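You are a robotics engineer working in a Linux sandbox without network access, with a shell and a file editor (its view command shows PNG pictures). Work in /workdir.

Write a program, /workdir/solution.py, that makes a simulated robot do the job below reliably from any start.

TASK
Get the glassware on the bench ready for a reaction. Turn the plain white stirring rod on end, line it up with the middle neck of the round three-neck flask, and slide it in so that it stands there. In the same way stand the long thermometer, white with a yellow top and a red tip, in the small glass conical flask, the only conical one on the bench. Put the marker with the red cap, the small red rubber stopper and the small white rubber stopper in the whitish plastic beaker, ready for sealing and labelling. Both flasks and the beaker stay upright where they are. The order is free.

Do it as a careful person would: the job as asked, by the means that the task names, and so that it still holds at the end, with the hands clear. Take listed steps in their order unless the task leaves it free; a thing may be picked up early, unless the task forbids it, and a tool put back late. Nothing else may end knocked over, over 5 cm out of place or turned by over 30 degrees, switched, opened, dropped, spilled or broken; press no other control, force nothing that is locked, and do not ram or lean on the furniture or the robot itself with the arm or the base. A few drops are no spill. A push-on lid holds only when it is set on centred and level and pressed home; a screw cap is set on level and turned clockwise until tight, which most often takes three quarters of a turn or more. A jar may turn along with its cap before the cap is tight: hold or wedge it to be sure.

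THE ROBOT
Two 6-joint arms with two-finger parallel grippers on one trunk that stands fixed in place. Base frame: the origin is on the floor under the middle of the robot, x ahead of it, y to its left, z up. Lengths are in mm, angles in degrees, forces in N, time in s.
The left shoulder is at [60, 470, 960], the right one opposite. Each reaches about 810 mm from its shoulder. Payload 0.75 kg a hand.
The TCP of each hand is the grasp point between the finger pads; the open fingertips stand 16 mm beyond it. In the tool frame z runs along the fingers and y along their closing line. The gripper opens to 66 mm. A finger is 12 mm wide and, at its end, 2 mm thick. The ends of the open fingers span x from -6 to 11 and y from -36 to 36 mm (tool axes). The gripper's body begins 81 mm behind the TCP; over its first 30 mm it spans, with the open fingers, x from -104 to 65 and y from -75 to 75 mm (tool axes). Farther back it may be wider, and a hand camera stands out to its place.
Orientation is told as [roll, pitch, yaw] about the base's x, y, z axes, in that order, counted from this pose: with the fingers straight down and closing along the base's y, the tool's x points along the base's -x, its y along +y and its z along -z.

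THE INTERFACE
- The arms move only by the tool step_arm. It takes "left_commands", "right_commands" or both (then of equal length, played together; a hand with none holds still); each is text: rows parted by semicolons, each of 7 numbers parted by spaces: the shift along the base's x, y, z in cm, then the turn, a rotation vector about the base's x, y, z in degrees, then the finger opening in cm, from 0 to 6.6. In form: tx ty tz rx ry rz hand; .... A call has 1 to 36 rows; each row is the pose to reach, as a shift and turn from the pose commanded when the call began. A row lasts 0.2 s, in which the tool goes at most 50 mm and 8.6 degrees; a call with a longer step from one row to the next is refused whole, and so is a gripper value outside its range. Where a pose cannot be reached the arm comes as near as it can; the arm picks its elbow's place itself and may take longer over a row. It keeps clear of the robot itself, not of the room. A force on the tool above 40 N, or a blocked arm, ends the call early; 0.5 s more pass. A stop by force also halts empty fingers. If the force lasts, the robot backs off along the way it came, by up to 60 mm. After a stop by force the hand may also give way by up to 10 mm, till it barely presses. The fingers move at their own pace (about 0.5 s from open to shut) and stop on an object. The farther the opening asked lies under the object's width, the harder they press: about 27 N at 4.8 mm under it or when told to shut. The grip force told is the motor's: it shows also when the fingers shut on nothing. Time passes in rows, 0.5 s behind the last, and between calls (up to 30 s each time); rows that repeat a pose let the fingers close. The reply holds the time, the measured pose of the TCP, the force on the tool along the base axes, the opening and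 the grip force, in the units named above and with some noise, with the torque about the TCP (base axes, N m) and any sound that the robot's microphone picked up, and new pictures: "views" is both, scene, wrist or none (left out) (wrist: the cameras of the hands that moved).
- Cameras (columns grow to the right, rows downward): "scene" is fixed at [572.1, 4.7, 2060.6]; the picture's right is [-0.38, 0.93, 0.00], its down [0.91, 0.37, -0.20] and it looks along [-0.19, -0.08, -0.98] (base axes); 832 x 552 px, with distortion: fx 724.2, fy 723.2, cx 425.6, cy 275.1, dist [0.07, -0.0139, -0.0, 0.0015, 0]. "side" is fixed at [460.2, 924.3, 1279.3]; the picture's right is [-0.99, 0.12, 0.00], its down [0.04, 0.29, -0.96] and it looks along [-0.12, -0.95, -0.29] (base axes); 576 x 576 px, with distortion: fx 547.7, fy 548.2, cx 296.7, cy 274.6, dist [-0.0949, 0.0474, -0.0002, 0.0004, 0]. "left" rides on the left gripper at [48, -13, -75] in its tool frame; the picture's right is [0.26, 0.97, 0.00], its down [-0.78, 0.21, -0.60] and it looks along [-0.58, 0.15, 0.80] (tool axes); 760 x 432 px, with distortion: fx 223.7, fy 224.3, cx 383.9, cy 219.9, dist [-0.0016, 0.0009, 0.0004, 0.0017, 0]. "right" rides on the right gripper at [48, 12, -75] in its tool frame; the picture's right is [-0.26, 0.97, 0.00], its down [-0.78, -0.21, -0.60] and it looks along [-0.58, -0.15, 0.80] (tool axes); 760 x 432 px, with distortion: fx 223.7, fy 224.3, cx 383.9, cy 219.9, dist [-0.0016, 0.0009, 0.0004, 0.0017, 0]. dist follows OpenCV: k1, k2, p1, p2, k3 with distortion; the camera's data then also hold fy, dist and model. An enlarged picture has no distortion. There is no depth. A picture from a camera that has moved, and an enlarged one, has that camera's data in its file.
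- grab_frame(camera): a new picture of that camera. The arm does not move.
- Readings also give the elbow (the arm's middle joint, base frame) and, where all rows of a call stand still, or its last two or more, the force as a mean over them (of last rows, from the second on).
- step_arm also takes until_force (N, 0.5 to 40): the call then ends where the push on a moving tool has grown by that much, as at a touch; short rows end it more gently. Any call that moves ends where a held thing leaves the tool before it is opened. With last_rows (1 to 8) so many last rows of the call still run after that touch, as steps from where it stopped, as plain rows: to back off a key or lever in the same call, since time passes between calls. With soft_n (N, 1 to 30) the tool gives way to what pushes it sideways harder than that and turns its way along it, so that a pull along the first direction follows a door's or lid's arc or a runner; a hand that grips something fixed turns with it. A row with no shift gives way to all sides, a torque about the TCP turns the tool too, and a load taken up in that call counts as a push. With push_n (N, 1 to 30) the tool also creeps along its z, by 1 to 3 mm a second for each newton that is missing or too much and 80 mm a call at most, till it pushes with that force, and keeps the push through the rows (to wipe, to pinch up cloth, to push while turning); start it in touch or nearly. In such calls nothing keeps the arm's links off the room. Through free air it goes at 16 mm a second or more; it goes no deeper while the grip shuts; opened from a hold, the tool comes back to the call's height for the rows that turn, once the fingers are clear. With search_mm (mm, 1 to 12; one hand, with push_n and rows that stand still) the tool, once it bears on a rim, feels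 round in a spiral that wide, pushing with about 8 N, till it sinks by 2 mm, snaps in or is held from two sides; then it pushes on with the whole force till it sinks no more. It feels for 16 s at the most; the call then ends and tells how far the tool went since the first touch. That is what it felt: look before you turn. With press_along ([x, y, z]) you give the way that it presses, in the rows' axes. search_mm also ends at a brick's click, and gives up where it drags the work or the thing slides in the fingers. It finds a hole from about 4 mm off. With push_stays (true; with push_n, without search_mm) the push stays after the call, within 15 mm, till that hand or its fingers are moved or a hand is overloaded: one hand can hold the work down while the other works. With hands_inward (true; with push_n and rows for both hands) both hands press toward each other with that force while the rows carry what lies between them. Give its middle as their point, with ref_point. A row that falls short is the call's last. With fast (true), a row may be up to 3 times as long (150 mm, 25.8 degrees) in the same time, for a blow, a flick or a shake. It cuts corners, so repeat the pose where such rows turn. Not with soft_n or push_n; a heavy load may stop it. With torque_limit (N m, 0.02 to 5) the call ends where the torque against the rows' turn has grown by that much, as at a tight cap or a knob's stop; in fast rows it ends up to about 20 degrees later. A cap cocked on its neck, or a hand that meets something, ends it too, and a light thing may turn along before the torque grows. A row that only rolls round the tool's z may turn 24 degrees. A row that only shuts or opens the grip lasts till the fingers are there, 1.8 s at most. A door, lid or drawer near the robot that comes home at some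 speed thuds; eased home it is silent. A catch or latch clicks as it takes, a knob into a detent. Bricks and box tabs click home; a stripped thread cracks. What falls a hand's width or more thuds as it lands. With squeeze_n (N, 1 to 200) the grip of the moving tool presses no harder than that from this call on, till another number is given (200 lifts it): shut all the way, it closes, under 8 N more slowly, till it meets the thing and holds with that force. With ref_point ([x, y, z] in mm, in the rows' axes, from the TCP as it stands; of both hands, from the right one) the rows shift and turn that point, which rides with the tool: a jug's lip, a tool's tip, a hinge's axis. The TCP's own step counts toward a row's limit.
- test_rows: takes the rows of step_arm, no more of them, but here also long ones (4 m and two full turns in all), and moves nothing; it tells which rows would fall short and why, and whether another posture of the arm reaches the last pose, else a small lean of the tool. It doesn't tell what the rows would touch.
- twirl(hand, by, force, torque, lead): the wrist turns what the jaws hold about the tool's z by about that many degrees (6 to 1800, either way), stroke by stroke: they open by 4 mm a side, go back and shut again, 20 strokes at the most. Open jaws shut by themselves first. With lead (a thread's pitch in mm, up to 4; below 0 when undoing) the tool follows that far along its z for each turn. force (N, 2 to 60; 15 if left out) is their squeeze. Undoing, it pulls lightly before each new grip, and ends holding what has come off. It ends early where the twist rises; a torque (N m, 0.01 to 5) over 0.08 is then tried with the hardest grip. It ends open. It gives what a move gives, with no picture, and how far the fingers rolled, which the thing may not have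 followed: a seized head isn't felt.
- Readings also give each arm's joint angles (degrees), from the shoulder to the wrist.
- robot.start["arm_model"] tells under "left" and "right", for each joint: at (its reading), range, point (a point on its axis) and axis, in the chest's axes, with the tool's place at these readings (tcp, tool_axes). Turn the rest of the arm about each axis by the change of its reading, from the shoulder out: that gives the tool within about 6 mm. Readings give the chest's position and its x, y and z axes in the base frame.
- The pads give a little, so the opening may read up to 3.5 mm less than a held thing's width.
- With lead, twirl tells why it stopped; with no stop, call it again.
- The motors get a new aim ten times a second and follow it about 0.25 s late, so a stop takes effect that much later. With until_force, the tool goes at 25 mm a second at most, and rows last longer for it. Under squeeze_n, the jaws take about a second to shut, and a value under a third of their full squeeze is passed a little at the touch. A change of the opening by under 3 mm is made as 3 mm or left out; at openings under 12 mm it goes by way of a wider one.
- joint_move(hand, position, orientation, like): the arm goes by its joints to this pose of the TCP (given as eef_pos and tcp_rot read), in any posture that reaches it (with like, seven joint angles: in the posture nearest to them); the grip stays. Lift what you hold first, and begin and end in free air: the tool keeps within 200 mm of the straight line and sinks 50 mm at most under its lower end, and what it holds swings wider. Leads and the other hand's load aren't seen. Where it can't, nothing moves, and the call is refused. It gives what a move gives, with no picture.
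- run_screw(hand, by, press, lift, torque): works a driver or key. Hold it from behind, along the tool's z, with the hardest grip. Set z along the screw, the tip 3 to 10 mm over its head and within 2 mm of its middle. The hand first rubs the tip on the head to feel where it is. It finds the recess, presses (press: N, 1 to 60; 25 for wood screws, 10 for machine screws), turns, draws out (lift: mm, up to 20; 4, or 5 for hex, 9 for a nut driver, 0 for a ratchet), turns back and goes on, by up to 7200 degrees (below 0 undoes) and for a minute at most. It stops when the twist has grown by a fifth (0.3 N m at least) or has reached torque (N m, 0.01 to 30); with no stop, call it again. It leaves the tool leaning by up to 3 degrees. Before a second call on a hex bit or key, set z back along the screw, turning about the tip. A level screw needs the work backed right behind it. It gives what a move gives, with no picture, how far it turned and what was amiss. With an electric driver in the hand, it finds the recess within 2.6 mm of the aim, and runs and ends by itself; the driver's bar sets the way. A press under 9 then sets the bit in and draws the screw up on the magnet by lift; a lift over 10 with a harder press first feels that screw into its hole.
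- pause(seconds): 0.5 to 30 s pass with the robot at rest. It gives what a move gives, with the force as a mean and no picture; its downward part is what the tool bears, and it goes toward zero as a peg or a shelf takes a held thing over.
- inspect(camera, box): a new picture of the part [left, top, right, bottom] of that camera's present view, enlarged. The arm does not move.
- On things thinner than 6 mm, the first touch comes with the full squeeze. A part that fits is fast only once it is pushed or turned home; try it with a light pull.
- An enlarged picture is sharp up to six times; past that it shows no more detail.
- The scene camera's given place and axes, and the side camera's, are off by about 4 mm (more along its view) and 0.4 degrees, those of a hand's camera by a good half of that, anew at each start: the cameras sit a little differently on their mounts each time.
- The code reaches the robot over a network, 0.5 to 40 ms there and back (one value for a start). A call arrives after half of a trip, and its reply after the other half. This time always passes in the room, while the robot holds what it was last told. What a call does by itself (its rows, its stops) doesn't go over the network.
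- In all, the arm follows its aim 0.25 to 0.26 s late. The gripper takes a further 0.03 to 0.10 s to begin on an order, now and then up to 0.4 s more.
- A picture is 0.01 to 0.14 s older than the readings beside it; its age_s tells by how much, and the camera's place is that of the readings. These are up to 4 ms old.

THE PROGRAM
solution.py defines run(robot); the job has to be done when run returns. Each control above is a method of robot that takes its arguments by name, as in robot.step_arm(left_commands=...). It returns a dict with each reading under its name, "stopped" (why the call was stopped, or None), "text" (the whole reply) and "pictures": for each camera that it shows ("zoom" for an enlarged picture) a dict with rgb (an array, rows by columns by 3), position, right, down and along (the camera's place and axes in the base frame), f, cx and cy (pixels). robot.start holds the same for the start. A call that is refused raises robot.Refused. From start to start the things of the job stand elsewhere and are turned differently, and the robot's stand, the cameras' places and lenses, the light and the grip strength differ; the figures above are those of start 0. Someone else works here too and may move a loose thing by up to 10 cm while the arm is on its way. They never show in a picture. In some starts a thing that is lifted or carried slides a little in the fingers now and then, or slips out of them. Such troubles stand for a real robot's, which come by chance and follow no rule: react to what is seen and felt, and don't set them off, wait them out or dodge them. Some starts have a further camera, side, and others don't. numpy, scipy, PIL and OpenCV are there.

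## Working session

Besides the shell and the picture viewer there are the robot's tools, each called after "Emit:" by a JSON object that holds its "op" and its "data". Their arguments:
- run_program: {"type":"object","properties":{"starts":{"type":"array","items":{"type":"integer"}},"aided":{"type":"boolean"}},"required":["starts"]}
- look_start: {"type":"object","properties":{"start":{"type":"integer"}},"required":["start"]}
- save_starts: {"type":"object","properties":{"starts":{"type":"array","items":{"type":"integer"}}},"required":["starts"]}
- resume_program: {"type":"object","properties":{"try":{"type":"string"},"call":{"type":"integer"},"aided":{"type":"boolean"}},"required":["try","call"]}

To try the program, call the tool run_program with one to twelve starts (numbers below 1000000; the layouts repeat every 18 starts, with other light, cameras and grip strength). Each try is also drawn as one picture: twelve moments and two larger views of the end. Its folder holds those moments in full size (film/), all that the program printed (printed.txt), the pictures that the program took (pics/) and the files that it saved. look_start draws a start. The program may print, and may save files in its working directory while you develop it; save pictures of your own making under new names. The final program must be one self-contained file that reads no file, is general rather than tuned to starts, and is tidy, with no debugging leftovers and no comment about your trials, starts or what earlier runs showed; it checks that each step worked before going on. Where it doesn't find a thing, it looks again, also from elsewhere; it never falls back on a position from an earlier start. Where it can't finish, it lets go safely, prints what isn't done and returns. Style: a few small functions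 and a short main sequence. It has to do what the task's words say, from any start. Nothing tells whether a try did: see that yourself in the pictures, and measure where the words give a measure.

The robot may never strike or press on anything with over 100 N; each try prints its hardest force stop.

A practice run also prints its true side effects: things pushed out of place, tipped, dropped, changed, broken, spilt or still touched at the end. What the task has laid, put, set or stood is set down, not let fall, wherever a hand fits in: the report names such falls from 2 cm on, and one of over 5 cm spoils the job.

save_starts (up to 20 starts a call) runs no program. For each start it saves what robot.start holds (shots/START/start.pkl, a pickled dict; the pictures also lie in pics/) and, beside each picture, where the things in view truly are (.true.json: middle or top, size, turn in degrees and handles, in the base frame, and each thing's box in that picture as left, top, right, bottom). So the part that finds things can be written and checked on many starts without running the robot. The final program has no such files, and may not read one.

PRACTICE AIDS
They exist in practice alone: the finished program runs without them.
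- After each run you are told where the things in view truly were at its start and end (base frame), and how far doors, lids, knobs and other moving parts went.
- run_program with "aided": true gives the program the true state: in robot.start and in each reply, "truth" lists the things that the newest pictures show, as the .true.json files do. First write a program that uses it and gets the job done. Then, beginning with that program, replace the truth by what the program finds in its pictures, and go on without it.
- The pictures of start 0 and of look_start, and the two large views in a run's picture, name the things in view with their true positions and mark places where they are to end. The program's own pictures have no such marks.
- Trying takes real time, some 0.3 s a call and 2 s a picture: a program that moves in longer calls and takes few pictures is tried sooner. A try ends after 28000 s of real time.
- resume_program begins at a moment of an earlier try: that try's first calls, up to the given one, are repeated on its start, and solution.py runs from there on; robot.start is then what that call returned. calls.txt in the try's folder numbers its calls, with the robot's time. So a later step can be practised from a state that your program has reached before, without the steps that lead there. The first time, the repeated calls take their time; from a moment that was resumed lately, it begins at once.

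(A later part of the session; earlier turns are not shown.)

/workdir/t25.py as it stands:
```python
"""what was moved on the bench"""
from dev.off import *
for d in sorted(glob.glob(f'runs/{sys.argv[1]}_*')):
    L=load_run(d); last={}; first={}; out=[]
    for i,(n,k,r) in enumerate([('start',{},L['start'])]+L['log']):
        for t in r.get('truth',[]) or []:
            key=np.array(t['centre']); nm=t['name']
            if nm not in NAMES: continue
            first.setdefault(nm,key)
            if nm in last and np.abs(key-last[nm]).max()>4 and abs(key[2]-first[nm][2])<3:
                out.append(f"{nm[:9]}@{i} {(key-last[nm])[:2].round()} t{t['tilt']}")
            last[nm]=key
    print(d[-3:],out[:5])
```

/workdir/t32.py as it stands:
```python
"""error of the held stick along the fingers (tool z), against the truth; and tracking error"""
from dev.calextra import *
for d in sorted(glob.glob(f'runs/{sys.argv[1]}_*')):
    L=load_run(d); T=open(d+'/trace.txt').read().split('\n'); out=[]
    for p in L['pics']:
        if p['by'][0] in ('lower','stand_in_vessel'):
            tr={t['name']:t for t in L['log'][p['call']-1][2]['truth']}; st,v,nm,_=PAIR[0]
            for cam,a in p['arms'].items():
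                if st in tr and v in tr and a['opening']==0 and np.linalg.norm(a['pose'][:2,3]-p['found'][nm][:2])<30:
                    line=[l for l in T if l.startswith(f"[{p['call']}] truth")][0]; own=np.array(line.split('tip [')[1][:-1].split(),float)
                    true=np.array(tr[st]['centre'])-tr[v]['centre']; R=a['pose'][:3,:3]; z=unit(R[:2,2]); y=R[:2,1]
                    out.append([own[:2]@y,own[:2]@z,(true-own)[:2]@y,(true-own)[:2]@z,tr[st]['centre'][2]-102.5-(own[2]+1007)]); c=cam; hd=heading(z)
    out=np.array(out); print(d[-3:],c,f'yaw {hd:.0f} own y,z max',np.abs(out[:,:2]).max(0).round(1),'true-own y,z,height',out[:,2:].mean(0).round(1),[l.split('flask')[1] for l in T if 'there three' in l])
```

Emit:
{"op": "run_program", "data": {"starts": [206,207,208,209,200,210,211,212,213,214], "aided": true}}

```text
start 206: the program ran to its end; ended at 811 s after 323 calls; force stops 0; side effects: none; picture: runs/008_start206/film.png
truly, at the start (base frame, mm): red septum middle [446.0, 33.0, 887.0], turned -156.0 degrees; plastic beaker middle [418.0, -38.0, 927.0], turned -24.0 degrees; white septum middle [374.0, 90.0, 887.0], turned -124.0 degrees; red marker middle [435.0, -171.0, 887.0], turned -64.0 degrees; white stirring rod middle [560.0, 252.0, 884.0], turned -16.0 degrees; clean three-neck flask middle [570.0, 90.0, 943.0], turned -90.0 degrees; lab thermometer middle [453.0, -291.0, 885.0], turned -176.0 degrees; conical flask middle [554.0, -103.0, 942.0], turned 180.0 degrees; bench cleaner bottle trigger middle [640.0, 501.0, 1060.0], turned to -0.0 degrees (shut 0.0, open 20.0); bench cleaner bottle middle [640.0, 470.0, 992.0], turned -90.0 degrees; sponge middle [650.0, -520.0, 896.0]
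truly, at the end (base frame, mm): red septum middle [422.0, -29.0, 892.0], turned -139.0 degrees; plastic beaker middle [416.0, -40.0, 927.0], turned -23.0 degrees; white septum middle [408.0, -40.0, 891.0], turned 159.0 degrees; red marker middle [399.0, -30.0, 957.0], turned 111.0 degrees; white stirring rod middle [722.0, 133.0, 884.0], turned 180.0 degrees; clean three-neck flask middle [570.0, 90.0, 944.0], turned -90.0 degrees; lab thermometer middle [549.0, -112.0, 1033.0], turned -118.0 degrees; conical flask middle [554.0, -103.0, 942.0], turned 180.0 degrees
truly, parts that move: bench cleaner bottle trigger turns from 0 (shut) to 20 (open) degrees: -0 at the start, -0 to -0 on the way, -0 at the end; cleaning drawer slides from 0 (shut) to 360 (open) mm: 0 at the start, 0 to 0 on the way, 0 at the end; centrifuge speed knob turns from 0 (shut) to 270 (open) degrees: 0 at the start, 0 to 0 on the way, 0 at the end; centrifuge power button slides from 0 (shut) to 2 (open) mm: -0 at the start, -0 to -0 on the way, -0 at the end; tool drawer slides from 0 (shut) to 360 (open) mm: 0 at the start, 0 to 0 on the way, 0 at the end; sample drawer slides from 0 (shut) to 360 (open) mm: 0 at the start, 0 to 0 on the way, 0 at the end; gas ballast knob turns from 0 (shut) to 180 (open) degrees: 0 at the start, 0 to 0 on the way, 0 at the end; vacuum pump switch turns from -8 (shut) to 8 (open) degrees: 8 at the start, 8 to 8 on the way, 8 at the end
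Trouble: the fingers have missed the stirring rod.
Trouble: the fingers have missed the stirring rod.
Trouble: the left arm was stopped: stopped in row 3 (left hand): the held thing left the tool; the commanded pose is now the measured one.
Trouble: the fingers have missed the stirring rod.
Trouble: the fingers have missed the stirring rod.
Trouble: the left arm was stopped: stopped in row 10 (left hand): the held thing left the tool; the commanded pose is now the measured one.
Not done: the stirring rod is not in the three-neck flask.

start 207: the program ran to its end; ended at 669 s after 279 calls; force stops 0; side effects: none; picture: runs/008_start207/film.png
truly, at the start (base frame, mm): red septum middle [366.0, 46.0, 887.0], turned 115.0 degrees; plastic beaker middle [370.0, -55.0, 927.0], turned -149.0 degrees; white septum middle [333.0, 255.0, 887.0], turned 133.0 degrees; red marker middle [458.0, -218.0, 887.0], turned -91.0 degrees; white stirring rod middle [472.0, 336.0, 884.0], turned -8.0 degrees; clean three-neck flask middle [570.0, 140.0, 943.0], turned -90.0 degrees; lab thermometer middle [456.0, -325.0, 885.0], turned -21.0 degrees; conical flask middle [489.0, -128.0, 942.0], turned -56.0 degrees; cork ring middle [570.0, 50.0, 891.0], turned -90.0 degrees
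truly, at the end (base frame, mm): red septum middle [374.0, -52.0, 892.0], turned 134.0 degrees; plastic beaker middle [370.0, -56.0, 927.0], turned -150.0 degrees; white septum middle [358.0, -64.0, 892.0], turned 68.0 degrees; red marker middle [355.0, -45.0, 943.0], turned -175.0 degrees; white stirring rod middle [569.0, 145.0, 987.0], turned -153.0 degrees; clean three-neck flask middle [570.0, 140.0, 943.0], turned -90.0 degrees; lab thermometer middle [479.0, -125.0, 1033.0], turned 159.0 degrees; conical flask middle [489.0, -128.0, 942.0], turned -56.0 degrees; gas ballast knob middle [535.0, -800.0, 1054.0], turned to 0.0 degrees (shut 0.0, open 180.0)
truly, parts that move: centrifuge speed knob turns from 0 (shut) to 270 (open) degrees: 0 at the start, 0 to 0 on the way, 0 at the end; centrifuge power button slides from 0 (shut) to 2 (open) mm: -0 at the start, -0 to -0 on the way, -0 at the end; tool drawer slides from 0 (shut) to 360 (open) mm: 0 at the start, 0 to 0 on the way, 0 at the end; sample drawer slides from 0 (shut) to 360 (open) mm: 0 at the start, 0 to 0 on the way, 0 at the end; gas ballast knob turns from 0 (shut) to 180 (open) degrees: 0 at the start, 0 to 0 on the way, 0 at the end; cleaning drawer slides from 0 (shut) to 360 (open) mm: 0 at the start, 0 to 0 on the way, 0 at the end; bench cleaner bottle trigger turns from 0 (shut) to 20 (open) degrees: -0 at the start, -0 to -0 on the way, -0 at the end; vacuum pump switch turns from -8 (shut) to 8 (open) degrees: 8 at the start, 8 to 8 on the way, 8 at the end
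Trouble: the thermometer is no longer where it was.

start 208: the program ran to its end; ended at 637 s after 267 calls; force stops 0; side effects: none; picture: runs/008_start208/film.png
truly, at the start (base frame, mm): red septum middle [468.0, 51.0, 887.0], turned -135.0 degrees; plastic beaker middle [379.0, -87.0, 927.0], turned 137.0 degrees; white septum middle [343.0, 66.0, 887.0], turned -16.0 degrees; red marker middle [444.0, -216.0, 887.0], turned -84.0 degrees; white stirring rod middle [384.0, 191.0, 884.0], turned -16.0 degrees; clean three-neck flask middle [570.0, 140.0, 943.0], turned -90.0 degrees; lab thermometer middle [429.0, -367.0, 885.0], turned -25.0 degrees; conical flask middle [527.0, -52.0, 942.0], turned 177.0 degrees; bench cleaner bottle trigger middle [640.0, 551.0, 1060.0], turned to -0.0 degrees (shut 0.0, open 20.0); bench cleaner bottle middle [640.0, 520.0, 992.0], turned -90.0 degrees
truly, at the end (base frame, mm): red septum middle [385.0, -79.0, 892.0], turned -101.0 degrees; plastic beaker middle [378.0, -87.0, 927.0], turned 137.0 degrees; white septum middle [390.0, -92.0, 892.0], turned -17.0 degrees; red marker middle [365.0, -86.0, 943.0], turned 110.0 degrees; white stirring rod middle [567.0, 138.0, 987.0], turned 27.0 degrees; clean three-neck flask middle [570.0, 140.0, 943.0], turned -90.0 degrees; lab thermometer middle [522.0, -65.0, 1028.0], turned -110.0 degrees; conical flask middle [527.0, -52.0, 942.0], turned 177.0 degrees; gas ballast knob middle [535.0, -800.0, 1054.0], turned to 0.0 degrees (shut 0.0, open 180.0)
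truly, parts that move: bench cleaner bottle trigger turns from 0 (shut) to 20 (open) degrees: -0 at the start, -0 to -0 on the way, -0 at the end; gas ballast knob turns from 0 (shut) to 180 (open) degrees: 0 at the start, 0 to 0 on the way, 0 at the end; centrifuge speed knob turns from 0 (shut) to 270 (open) degrees: 0 at the start, 0 to 0 on the way, 0 at the end; cleaning drawer slides from 0 (shut) to 360 (open) mm: 0 at the start, 0 to 0 on the way, 0 at the end; centrifuge power button slides from 0 (shut) to 2 (open) mm: -0 at the start, -0 to -0 on the way, -0 at the end; tool drawer slides from 0 (shut) to 360 (open) mm: 0 at the start, 0 to 0 on the way, 0 at the end; sample drawer slides from 0 (shut) to 360 (open) mm: 0 at the start, 0 to 0 on the way, 0 at the end; vacuum pump switch turns from -8 (shut) to 8 (open) degrees: 8 at the start, 8 to 8 on the way, 8 at the end

start 209: the program ran to its end; ended at 658 s after 267 calls; force stops 0; side effects: none; picture: runs/008_start209/film.png
truly, at the start (base frame, mm): red septum middle [392.0, 80.0, 887.0], turned 30.0 degrees; plastic beaker middle [349.0, -27.0, 927.0], turned 30.0 degrees; white septum middle [275.0, 29.0, 887.0], turned -1.0 degrees; red marker middle [277.0, -185.0, 887.0], turned 74.0 degrees; white stirring rod middle [293.0, 200.0, 884.0], turned 40.0 degrees; clean three-neck flask middle [470.0, 90.0, 943.0], turned -90.0 degrees; lab thermometer middle [487.0, -263.0, 885.0], turned -93.0 degrees; conical flask middle [399.0, -193.0, 942.0], turned -134.0 degrees; bench cleaner bottle trigger middle [540.0, 501.0, 1060.0], turned to -0.0 degrees (shut 0.0, open 20.0); bench cleaner bottle middle [540.0, 470.0, 992.0], turned -90.0 degrees; cork ring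 middle [470.0, 0.0, 891.0], turned -90.0 degrees; lab beaker middle [560.0, -180.0, 927.0], turned -90.0 degrees; watch glass middle [550.0, 350.0, 885.0], turned -90.0 degrees; lab balance tare button middle [621.0, 640.0, 941.0], slid to -0.0 (shut 0.0, open 2.0); lab beaker middle [570.0, -280.0, 918.0], turned -50.0 degrees
truly, at the end (base frame, mm): red septum middle [352.0, -37.0, 892.0], turned 32.0 degrees; plastic beaker middle [349.0, -27.0, 927.0], turned 30.0 degrees; white septum middle [361.0, -39.0, 904.0], turned -11.0 degrees; red marker middle [334.0, -26.0, 943.0], turned -64.0 degrees; white stirring rod middle [465.0, 88.0, 987.0], turned -171.0 degrees; clean three-neck flask middle [470.0, 90.0, 943.0], turned -90.0 degrees; lab thermometer middle [388.0, -194.0, 1033.0], turned -178.0 degrees; conical flask middle [399.0, -193.0, 942.0], turned -134.0 degrees; bench cleaner bottle trigger middle [540.0, 501.0, 1060.0], turned to -0.0 degrees (shut 0.0, open 20.0); gas ballast knob middle [435.0, -850.0, 1054.0], turned to 0.0 degrees (shut 0.0, open 180.0); bench cleaner bottle middle [540.0, 470.0, 992.0], turned -90.0 degrees
truly, parts that move: bench cleaner bottle trigger turns from 0 (shut) to 20 (open) degrees: -0 at the start, -0 to -0 on the way, -0 at the end; lab balance tare button slides from 0 (shut) to 2 (open) mm: -0 at the start, -0 to -0 on the way, -0 at the end; gas ballast knob turns from 0 (shut) to 180 (open) degrees: 0 at the start, 0 to 0 on the way, 0 at the end; centrifuge speed knob turns from 0 (shut) to 270 (open) degrees: 0 at the start, 0 to 0 on the way, 0 at the end; centrifuge power button slides from 0 (shut) to 2 (open) mm: -0 at the start, -0 to -0 on the way, -0 at the end; sample drawer slides from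 0 (shut) to 360 (open) mm: 0 at the start, 0 to 0 on the way, 0 at the end; tool drawer slides from 0 (shut) to 360 (open) mm: 0 at the start, 0 to 0 on the way, 0 at the end; vacuum pump switch turns from -8 (shut) to 8 (open) degrees: 8 at the start, 8 to 8 on the way, 8 at the end

start 200: the program ran to its end; ended at 636 s after 248 calls; force stops 0; side effects: none; picture: runs/008_start200/film.png
truly, at the start (base frame, mm): red septum middle [239.0, 81.0, 887.0], turned 115.0 degrees; plastic beaker middle [286.0, 3.0, 927.0], turned -61.0 degrees; white septum middle [362.0, 57.0, 887.0], turned 57.0 degrees; red marker middle [341.0, -167.0, 887.0], turned -94.0 degrees; white stirring rod middle [347.0, 189.0, 884.0], turned 167.0 degrees; clean three-neck flask middle [470.0, 90.0, 943.0], turned -90.0 degrees; lab thermometer middle [344.0, -383.0, 885.0], turned 92.0 degrees; conical flask middle [330.0, -101.0, 942.0], turned -83.0 degrees; bench cleaner bottle trigger middle [540.0, 501.0, 1060.0], turned to -0.0 degrees (shut 0.0, open 20.0); bench cleaner bottle middle [540.0, 470.0, 992.0], turned -90.0 degrees; cork ring middle [470.0, 0.0, 891.0], turned -90.0 degrees; lab beaker middle [560.0, -180.0, 927.0], turned -90.0 degrees; watch glass middle [550.0, 350.0, 885.0], turned -90.0 degrees; lab balance tare button middle [622.0, 640.0, 941.0], slid to -0.0 (shut 0.0, open 2.0); lab beaker middle [570.0, -280.0, 918.0], turned -50.0 degrees
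truly, at the end (base frame, mm): red septum middle [282.0, 3.0, 892.0], turned 118.0 degrees; plastic beaker middle [286.0, 3.0, 927.0], turned -60.0 degrees; white septum middle [300.0, 5.0, 894.0], turned -10.0 degrees; red marker middle [276.0, 5.0, 941.0], turned 95.0 degrees; white stirring rod middle [469.0, 85.0, 987.0], turned 18.0 degrees; clean three-neck flask middle [470.0, 90.0, 943.0], turned -90.0 degrees; lab thermometer middle [323.0, -109.0, 1033.0], turned -126.0 degrees; conical flask middle [330.0, -101.0, 942.0], turned -83.0 degrees; bench cleaner bottle trigger middle [540.0, 501.0, 1060.0], turned to -0.0 degrees (shut 0.0, open 20.0); gas ballast knob middle [435.0, -850.0, 1054.0], turned to 0.0 degrees (shut 0.0, open 180.0); bench cleaner bottle middle [540.0, 470.0, 992.0], turned -90.0 degrees; sponge middle [550.0, -520.0, 896.0]
truly, parts that move: bench cleaner bottle trigger turns from 0 (shut) to 20 (open) degrees: -0 at the start, -0 to -0 on the way, -0 at the end; lab balance tare button slides from 0 (shut) to 2 (open) mm: -0 at the start, -0 to -0 on the way, -0 at the end; gas ballast knob turns from 0 (shut) to 180 (open) degrees: 0 at the start, 0 to 0 on the way, 0 at the end; centrifuge speed knob turns from 0 (shut) to 270 (open) degrees: 0 at the start, 0 to 0 on the way, 0 at the end; centrifuge power button slides from 0 (shut) to 2 (open) mm: -0 at the start, -0 to -0 on the way, -0 at the end; sample drawer slides from 0 (shut) to 360 (open) mm: 0 at the start, 0 to 0 on the way, 0 at the end; tool drawer slides from 0 (shut) to 360 (open) mm: 0 at the start, 0 to 0 on the way, 0 at the end; vacuum pump switch turns from -8 (shut) to 8 (open) degrees: 8 at the start, 8 to 8 on the way, 8 at the end

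start 210: the program ran to its end; ended at 685 s after 336 calls; force stops 0; side effects: none; picture: runs/008_start210/film.png
truly, at the start (base frame, mm): red septum middle [488.0, 137.0, 887.0], turned 85.0 degrees; plastic beaker middle [430.0, 22.0, 927.0], turned 88.0 degrees; white septum middle [400.0, 229.0, 887.0], turned 85.0 degrees; red marker middle [368.0, -165.0, 887.0], turned 154.0 degrees; white stirring rod middle [510.0, 352.0, 884.0], turned -152.0 degrees; clean three-neck flask middle [570.0, 190.0, 943.0], turned -90.0 degrees; lab thermometer middle [477.0, -333.0, 885.0], turned 95.0 degrees; conical flask middle [478.0, -114.0, 942.0], turned 20.0 degrees; gas ballast knob middle [535.0, -750.0, 1054.0], turned to 0.0 degrees (shut 0.0, open 180.0); cork ring middle [570.0, 100.0, 891.0], turned -90.0 degrees; sponge middle [650.0, -420.0, 896.0]
truly, at the end (base frame, mm): red septum middle [443.0, 25.0, 892.0], turned 89.0 degrees; plastic beaker middle [433.0, 23.0, 927.0], turned 90.0 degrees; white septum middle [425.0, 11.0, 896.0], turned 132.0 degrees; red marker middle [420.0, 23.0, 943.0], turned -7.0 degrees; white stirring rod middle [575.0, 187.0, 987.0], turned 31.0 degrees; clean three-neck flask middle [570.0, 190.0, 943.0], turned -90.0 degrees; lab thermometer middle [476.0, -129.0, 1027.0], turned -100.0 degrees; conical flask middle [478.0, -114.0, 942.0], turned 20.0 degrees; gas ballast knob middle [535.0, -750.0, 1054.0], turned to 0.0 degrees (shut 0.0, open 180.0); braided steel hose middle [391.0, -909.0, 1011.0]
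truly, parts that move: gas ballast knob turns from 0 (shut) to 180 (open) degrees: 0 at the start, 0 to 0 on the way, 0 at the end; bench cleaner bottle trigger turns from 0 (shut) to 20 (open) degrees: -0 at the start, -0 to -0 on the way, -0 at the end; centrifuge speed knob turns from 0 (shut) to 270 (open) degrees: 0 at the start, 0 to 0 on the way, 0 at the end; tool drawer slides from 0 (shut) to 360 (open) mm: 0 at the start, 0 to 0 on the way, 0 at the end; sample drawer slides from 0 (shut) to 360 (open) mm: 0 at the start, 0 to 0 on the way, 0 at the end; vacuum pump switch turns from -8 (shut) to 8 (open) degrees: 8 at the start, 8 to 8 on the way, 8 at the end; centrifuge power button slides from 0 (shut) to 2 (open) mm: -0 at the start, -0 to -0 on the way, -0 at the end; cleaning drawer slides from 0 (shut) to 360 (open) mm: 0 at the start, 0 to 0 on the way, 0 at the end

start 211: the program ran to its end; ended at 622 s after 267 calls; force stops 0; side effects: none; picture: runs/008_start211/film.png
truly, at the start (base frame, mm): red septum middle [348.0, 66.0, 887.0], turned 95.0 degrees; plastic beaker middle [254.0, 91.0, 927.0], turned 56.0 degrees; white septum middle [290.0, 271.0, 887.0], turned -4.0 degrees; red marker middle [300.0, -53.0, 887.0], turned -157.0 degrees; white stirring rod middle [382.0, 272.0, 884.0], turned -2.0 degrees; clean three-neck flask middle [470.0, 190.0, 943.0], turned -90.0 degrees; lab thermometer middle [335.0, -200.0, 885.0], turned -17.0 degrees; conical flask middle [398.0, -67.0, 942.0], turned 117.0 degrees; gas ballast knob middle [435.0, -750.0, 1054.0], turned to 0.0 degrees (shut 0.0, open 180.0); sponge middle [550.0, -420.0, 896.0]; cork ring middle [470.0, 100.0, 891.0], turned -90.0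 degrees; vacuum pump switch middle [565.0, -704.0, 1010.0], turned to 8.0 degrees (shut -8.0, open 8.0); straight condenser middle [546.0, 168.0, 892.0], turned 180.0 degrees; vacuum pump middle [565.0, -774.0, 997.0], turned -90.0 degrees; sample drawer middle [406.0, -440.0, 734.0], slid to 0.0 (shut 0.0, open 360.0)
truly, at the end (base frame, mm): red septum middle [254.0, 80.0, 892.0], turned 16.0 degrees; plastic beaker middle [253.0, 91.0, 927.0], turned 56.0 degrees; white septum middle [256.0, 73.0, 905.0], turned -13.0 degrees; red marker middle [240.0, 91.0, 943.0], turned -50.0 degrees; white stirring rod middle [465.0, 189.0, 987.0], turned -152.0 degrees; clean three-neck flask middle [470.0, 190.0, 943.0], turned -90.0 degrees; lab thermometer middle [389.0, -72.0, 1033.0], turned -142.0 degrees; conical flask middle [398.0, -67.0, 942.0], turned 117.0 degrees; gas ballast knob middle [435.0, -750.0, 1054.0], turned to 0.0 degrees (shut 0.0, open 180.0); bench cleaner bottle trigger middle [540.0, 601.0, 1060.0], turned to -0.0 degrees (shut 0.0, open 20.0); braided steel hose middle [291.0, -909.0, 1011.0]; bench cleaner bottle middle [540.0, 570.0, 992.0], turned -90.0 degrees; vacuum pump switch middle [565.0, -704.0, 1010.0], turned to 8.0 degrees (shut -8.0, open 8.0)
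truly, parts that move: gas ballast knob turns from 0 (shut) to 180 (open) degrees: 0 at the start, 0 to 0 on the way, 0 at the end; vacuum pump switch turns from -8 (shut) to 8 (open) degrees: 8 at the start, 8 to 8 on the way, 8 at the end; sample drawer slides from 0 (shut) to 360 (open) mm: 0 at the start, 0 to 0 on the way, 0 at the end; bench cleaner bottle trigger turns from 0 (shut) to 20 (open) degrees: -0 at the start, -0 to -0 on the way, -0 at the end; centrifuge speed knob turns from 0 (shut) to 270 (open) degrees: 0 at the start, 0 to 0 on the way, 0 at the end; centrifuge power button slides from 0 (shut) to 2 (open) mm: -0 at the start, -0 to -0 on the way, -0 at the end; tool drawer slides from 0 (shut) to 360 (open) mm: 0 at the start, 0 to 0 on the way, 0 at the end
Trouble: the thermometer is no longer where it was.

start 212: the program ran to its end; ended at 660 s after 289 calls; force stops 0; side effects: none; picture: runs/008_start212/film.png
truly, at the start (base frame, mm): red septum middle [428.0, 63.0, 887.0], turned 177.0 degrees; plastic beaker middle [320.0, -31.0, 927.0], turned 180.0 degrees; white septum middle [429.0, 152.0, 887.0], turned -31.0 degrees; red marker middle [334.0, -136.0, 887.0], turned -135.0 degrees; white stirring rod middle [416.0, 329.0, 884.0], turned 64.0 degrees; clean three-neck flask middle [520.0, 140.0, 943.0], turned -90.0 degrees; lab thermometer middle [456.0, -388.0, 885.0], turned -7.0 degrees; conical flask middle [476.0, -153.0, 942.0], turned 21.0 degrees; bench cleaner bottle trigger middle [590.0, 551.0, 1060.0], turned to -0.0 degrees (shut 0.0, open 20.0); bench cleaner bottle middle [590.0, 520.0, 992.0], turned -90.0 degrees; gas ballast knob middle [485.0, -800.0, 1054.0], turned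 to 0.0 degrees (shut 0.0, open 180.0); sponge middle [600.0, -470.0, 896.0]; watch glass middle [600.0, 400.0, 885.0], turned -90.0 degrees; vacuum pump switch middle [615.0, -754.0, 1010.0], turned to 8.0 degrees (shut -8.0, open 8.0)
truly, at the end (base frame, mm): red septum middle [322.0, -42.0, 892.0], turned 143.0 degrees; plastic beaker middle [318.0, -30.0, 927.0], turned 180.0 degrees; white septum middle [323.0, -18.0, 892.0], turned 159.0 degrees; red marker middle [312.0, -31.0, 940.0], turned 52.0 degrees; white stirring rod middle [525.0, 140.0, 987.0], turned 24.0 degrees; clean three-neck flask middle [520.0, 140.0, 943.0], turned -90.0 degrees; lab thermometer middle [466.0, -153.0, 1033.0], turned -162.0 degrees; conical flask middle [476.0, -153.0, 942.0], turned 21.0 degrees; gas ballast knob middle [485.0, -800.0, 1054.0], turned to 0.0 degrees (shut 0.0, open 180.0); bench cleaner bottle trigger middle [590.0, 551.0, 1060.0], turned to -0.0 degrees (shut 0.0, open 20.0); bench cleaner bottle middle [590.0, 520.0, 992.0], turned -90.0 degrees
truly, parts that move: bench cleaner bottle trigger turns from 0 (shut) to 20 (open) degrees: -0 at the start, -0 to -0 on the way, -0 at the end; gas ballast knob turns from 0 (shut) to 180 (open) degrees: 0 at the start, 0 to 0 on the way, 0 at the end; vacuum pump switch turns from -8 (shut) to 8 (open) degrees: 8 at the start, 8 to 8 on the way, 8 at the end; centrifuge speed knob turns from 0 (shut) to 270 (open) degrees: 0 at the start, 0 to 0 on the way, 0 at the end; centrifuge power button slides from 0 (shut) to 2 (open) mm: -0 at the start, -0 to -0 on the way, -0 at the end; sample drawer slides from 0 (shut) to 360 (open) mm: 0 at the start, 0 to 0 on the way, 0 at the end; tool drawer slides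 from 0 (shut) to 360 (open) mm: 0 at the start, 0 to 0 on the way, 0 at the end; bench clamp jaw slides from -5 (shut) to 9 (open) mm: 0 at the start, 0 to 0 on the way, 0 at the end
Trouble: the marker is no longer where it was.

start 213: the program ran to its end; ended at 629 s after 264 calls; force stops 0; side effects: none; picture: runs/008_start213/film.png
truly, at the start (base frame, mm): red septum middle [436.0, -26.0, 887.0], turned -98.0 degrees; plastic beaker middle [283.0, -7.0, 927.0], turned -104.0 degrees; white septum middle [392.0, 62.0, 887.0], turned 70.0 degrees; red marker middle [254.0, -215.0, 887.0], turned 142.0 degrees; white stirring rod middle [474.0, 318.0, 884.0], turned -1.0 degrees; clean three-neck flask middle [470.0, 140.0, 943.0], turned -90.0 degrees; lab thermometer middle [401.0, -325.0, 885.0], turned -116.0 degrees; conical flask middle [465.0, -115.0, 942.0], turned -97.0 degrees; bench cleaner bottle trigger middle [540.0, 551.0, 1060.0], turned to -0.0 degrees (shut 0.0, open 20.0); bench cleaner bottle middle [540.0, 520.0, 992.0], turned -90.0 degrees; watch glass middle [550.0, 400.0, 885.0], turned -90.0 degrees; lab beaker middle [560.0, -130.0, 927.0], turned -90.0 degrees; cork ring middle [470.0, 50.0, 891.0], turned -90.0 degrees; lab beaker middle [570.0, -230.0, 918.0], turned -50.0 degrees; petri dish middle [560.0, 280.0, 887.0], turned -90.0 degrees; centrifuge speed knob middle [641.0, 390.0, 912.0], turned to 0.0 degrees (shut 0.0, open 270.0)
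truly, at the end (base frame, mm): red septum middle [293.0, -1.0, 892.0], turned -45.0 degrees; plastic beaker middle [283.0, -7.0, 927.0], turned -104.0 degrees; white septum middle [293.0, -16.0, 892.0], turned -3.0 degrees; red marker middle [272.0, -6.0, 943.0], turned -173.0 degrees; white stirring rod middle [465.0, 140.0, 987.0], turned -92.0 degrees; clean three-neck flask middle [470.0, 140.0, 943.0], turned -90.0 degrees; lab thermometer middle [454.0, -119.0, 1032.0], turned -166.0 degrees; conical flask middle [465.0, -115.0, 942.0], turned -97.0 degrees; gas ballast knob middle [435.0, -800.0, 1054.0], turned to 0.0 degrees (shut 0.0, open 180.0); bench cleaner bottle trigger middle [540.0, 551.0, 1060.0], turned to -0.0 degrees (shut 0.0, open 20.0); bench cleaner bottle middle [540.0, 520.0, 992.0], turned -90.0 degrees; braided steel hose middle [291.0, -959.0, 1011.0]
truly, parts that move: bench cleaner bottle trigger turns from 0 (shut) to 20 (open) degrees: -0 at the start, -0 to -0 on the way, -0 at the end; centrifuge speed knob turns from 0 (shut) to 270 (open) degrees: 0 at the start, 0 to 0 on the way, 0 at the end; gas ballast knob turns from 0 (shut) to 180 (open) degrees: 0 at the start, 0 to 0 on the way, 0 at the end; centrifuge power button slides from 0 (shut) to 2 (open) mm: -0 at the start, -0 to -0 on the way, -0 at the end; sample drawer slides from 0 (shut) to 360 (open) mm: 0 at the start, 0 to 0 on the way, 0 at the end; bench clamp jaw slides from -5 (shut) to 9 (open) mm: 0 at the start, 0 to 0 on the way, 0 at the end; tool drawer slides from 0 (shut) to 360 (open) mm: 0 at the start, 0 to 0 on the way, 0 at the end; cleaning drawer slides from 0 (shut) to 360 (open) mm: 0 at the start, 0 to 0 on the way, 0 at the end

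start 214: the program ran to its end; ended at 660 s after 270 calls; force stops 0; side effects: none; picture: runs/008_start214/film.png
truly, at the start (base frame, mm): red septum middle [251.0, 84.0, 887.0], turned -39.0 degrees; plastic beaker middle [324.0, -1.0, 927.0], turned 78.0 degrees; white septum middle [316.0, 107.0, 887.0], turned -144.0 degrees; red marker middle [253.0, -191.0, 887.0], turned -147.0 degrees; white stirring rod middle [319.0, 246.0, 884.0], turned -141.0 degrees; clean three-neck flask middle [470.0, 90.0, 943.0], turned -90.0 degrees; lab thermometer middle [337.0, -287.0, 885.0], turned -178.0 degrees; conical flask middle [464.0, -198.0, 942.0], turned -29.0 degrees; cork ring middle [470.0, 0.0, 891.0], turned -90.0 degrees; lab beaker middle [560.0, -180.0, 927.0], turned -90.0 degrees; straight condenser middle [546.0, 68.0, 892.0], turned 180.0 degrees; test tube middle [639.0, 159.0, 959.0], turned 158.0 degrees; petri dish middle [560.0, 230.0, 887.0], turned -90.0 degrees; test tube middle [643.0, 129.0, 959.0], turned 119.0 degrees; test tube middle [639.0, 189.0, 959.0], turned 158.0 degrees; test tube middle [643.0, 68.0, 959.0], turned 107.0 degrees
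truly, at the end (base frame, mm): red septum middle [330.0, 8.0, 892.0], turned -8.0 degrees; plastic beaker middle [325.0, -2.0, 927.0], turned 78.0 degrees; white septum middle [324.0, -10.0, 892.0], turned -114.0 degrees; red marker middle [306.0, 0.0, 943.0], turned 126.0 degrees; white stirring rod middle [475.0, 90.0, 986.0], turned 63.0 degrees; clean three-neck flask middle [470.0, 90.0, 943.0], turned -90.0 degrees; lab thermometer middle [479.0, -197.0, 1027.0], turned 10.0 degrees; conical flask middle [464.0, -198.0, 942.0], turned -29.0 degrees; bench cleaner bottle trigger middle [540.0, 501.0, 1060.0], turned to -0.0 degrees (shut 0.0, open 20.0); gas ballast knob middle [435.0, -850.0, 1054.0], turned to 0.0 degrees (shut 0.0, open 180.0); bench cleaner bottle middle [540.0, 470.0, 992.0], turned -90.0 degrees
truly, parts that move: bench cleaner bottle trigger turns from 0 (shut) to 20 (open) degrees: -0 at the start, -0 to -0 on the way, -0 at the end; gas ballast knob turns from 0 (shut) to 180 (open) degrees: 0 at the start, 0 to 0 on the way, 0 at the end; centrifuge speed knob turns from 0 (shut) to 270 (open) degrees: 0 at the start, 0 to 0 on the way, 0 at the end; centrifuge power button slides from 0 (shut) to 2 (open) mm: -0 at the start, -0 to -0 on the way, -0 at the end; lab balance tare button slides from 0 (shut) to 2 (open) mm: -0 at the start, -0 to -0 on the way, -0 at the end; sample drawer slides from 0 (shut) to 360 (open) mm: 0 at the start, 0 to 0 on the way, 0 at the end; tool drawer slides from 0 (shut) to 360 (open) mm: 0 at the start, 0 to 0 on the way, 0 at the end; vacuum pump switch turns from -8 (shut) to 8 (open) degrees: 8 at the start, 8 to 8 on the way, 8 at the end
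Trouble: the stirring rod is no longer where it was.
```

```bash
cd /workdir
python3 t25.py 008 | cut -c1-250; awk '/hover stirring/{f=1} f' runs/008_start206/trace.txt | grep -E "stirring|down|width|TROUBLE|cost" | grep -v "hover therm" | cut -c1-125 | head -60
```

```text
200 []
206 ['white sti@173 [25. -7.] t23', 'white sti@194 [ 9. -3.] t109', 'white sti@280 [ 9. -2.] t99', 'white sti@299 [ 8. -1.] t171', 'white sti@320 [145. -81.] t66']
207 ['lab therm@230 [65. -5.] t0']
208 []
209 []
210 []
211 ['lab therm@222 [ 32. -63.] t0']
212 ['red marke@148 [ 22. -90.] t113']
213 []
214 ['white sti@177 [-16. -89.] t55']
[166] hover stirring rod 0.81 [-0.58  0.16  0.   -0.58  0.16  0.  ]
[172] down [1.33 0.84 3.4 ]
[173] width 0.0 [2.27 0.97 6.81]
[174] TROUBLE the fingers have missed the stirring rod
[183] survey stirring rod 0.9 [558.14 157.3  885.   614.56 354.39 885.  ]
[183] cost 36.95
[186] hover stirring rod 0.78 [ -4.32 -10.01   0.    -2.6  -10.49   0.  ]
[186] cost 42.11
[187] hover stirring rod 0.79 [ 1.6   0.17  0.   -0.12  0.65  0.  ]
[193] down [ 1.28 -0.22  2.65]
[194] width 0.0 [ 2.46 -1.12  6.04]
[195] TROUBLE the fingers have missed the stirring rod
[204] survey stirring rod 0.93 [566.53 145.4  885.   618.19 343.78 885.  ]
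[204] cost 52.26
[207] hover stirring rod 0.79 [0.6  2.32 0.   0.6  2.32 0.  ]
[211] down [ 0.12 -1.31  2.16]
[212] width 6.0 [ 0.41 -1.19  1.8 ]
[214] TROUBLE the left arm was stopped: stopped in row 3 (left hand): the held thing left the tool; the commanded pose is now
[225] survey stirring rod 0.96 [564.87 146.32 885.   623.27 342.83 885.  ]
[225] cost 2.25
[231] down [-0.1  -0.59 -0.05]
[232] width 9.6 [-0.51  0.24 -0.04]
[233] cost 1.0
[235] cost 12.49
[268] survey stirring rod 1.16 [622.68 342.65 885.   564.97 145.95 885.  ]
[268] cost 60.73
[271] hover stirring rod 0.78 [0.84 2.88 0.   0.84 2.88 0.  ]
[279] down [ 1.05 -0.18  2.17]
[280] width 0.0 [ 1.44 -0.58  6.12]
[281] TROUBLE the fingers have missed the stirring rod
[292] survey stirring rod 0.9 [582.24 147.96 885.   624.8  348.5  885.  ]
[292] cost 67.85
[295] hover stirring rod 0.79 [-3.14 -2.99  0.    0.35 -3.76  0.  ]
[298] down [-1.08 -0.86  2.54]
[299] width 0.0 [-0.33 -0.34  5.3 ]
[300] TROUBLE the fingers have missed the stirring rod
[309] survey stirring rod 0.96 [595.26 140.81 885.   625.17 343.62 885.  ]
[309] cost 58.54
[312] hover stirring rod 0.77 [-0.42  3.1   0.    1.35  2.83  0.  ]
[316] down [-0.43 -1.1   2.22]
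[317] width 6.2 [-0.13 -1.26  2.29]
[318] cost 11.33
[321] TROUBLE the left arm was stopped: stopped in row 10 (left hand): the held thing left the tool; the commanded pose is no
```

```bash
cd /workdir && python3 t32.py 008 | cut -c1-130; grep -h bearings runs/008_start20[89]/trace.txt | cut -c1-100; grep -h bearings runs/008_*/trace.txt | awk '{printf "%s ", $3}'
```

```text
200 left yaw -73 own y,z max [0.6 1.9] true-own y,z,height [-0.6 -0.5  0.8] [' 0.8 [-0.2 -0.2  0. ]']
[142] bearings 80 [-0.52 -0.2   1.1 ] [ 0.16  0.14 -0.06]
[191] bearings 80 [1.02 0.05 0.37] [-0.11  0.03  0.02]
[242] bearings 80 [-4.14 -1.74  0.56] [-0.08  0.33  0.6 ]
[138] bearings 80 [-0.25  0.33 -0.46] [-0.26  0.09 -0.18]
[200] bearings 80 [ 2.63 -1.32  1.01] [ 0.   -0.07 -0.45]
[244] bearings 80 [-0.22  0.59  0.7 ] [-0.26  0.12 -0.04]
80 80 80 40 36 80 80 80 80 80 80 80 80 80 80 80 80 80 80 80 80 80 80 80 80 80 80 80 80 Traceback (most recent call last):
  File "/workdir/t32.py", line 13, in <module>
    out=np.array(out); print(d[-3:],c,f'yaw {hd:.0f} own y,z max',np.abs(out[:,:2]).max(0).round(1),'true-own y,z,height',out[:,2:].mean(0).round(1),[l.split('flask')[1] for l in T if 'there three' in l])
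                                                                         ~~~^^^^^^
IndexError: too many indices for array: array is 1-dimensional, but 2 were indexed
```

```bash
cd /workdir && ls && wc -l src/*.py && ls runs | tail -30
```

```text
build.py
dev
mont.py
pics
runs
shots
solution.py
src
start0
t1.py
t10.py
t11.py
t12.py
t13.py
t14.py
t15.py
t16.py
t17.py
t18.py
t19.py
t2.py
t20.py
t21.py
t22.py
t23.py
t24.py
t25.py
t26.py
t27.py
t28.py
t29.py
t3.py
t30.py
t31.py
t32.py
t33.py
t34.py
t4.py
t5.py
t6.py
t7.py
t8.py
t9.py
tab.py
v
   76 src/a_head.py
  180 src/b_arm.py
  115 src/c_cam.py
  173 src/d_cell.py
   97 src/e_things.py
  151 src/f_find.py
  158 src/g_plan.py
   90 src/h_look.py
  129 src/i_steps.py
   58 src/z_main.py
 1227 total
006_start109
006_start111
006_start112
006_start113
006_start114
006_start115
006_start116
006_start118
006_start119
006_start120
007_start200
007_start201
007_start202
007_start203
007_start204
007_start205
007_start206
007_start207
007_start208
007_start209
008_start200
008_start206
008_start207
008_start208
008_start209
008_start210
008_start211
008_start212
008_start213
008_start214
```

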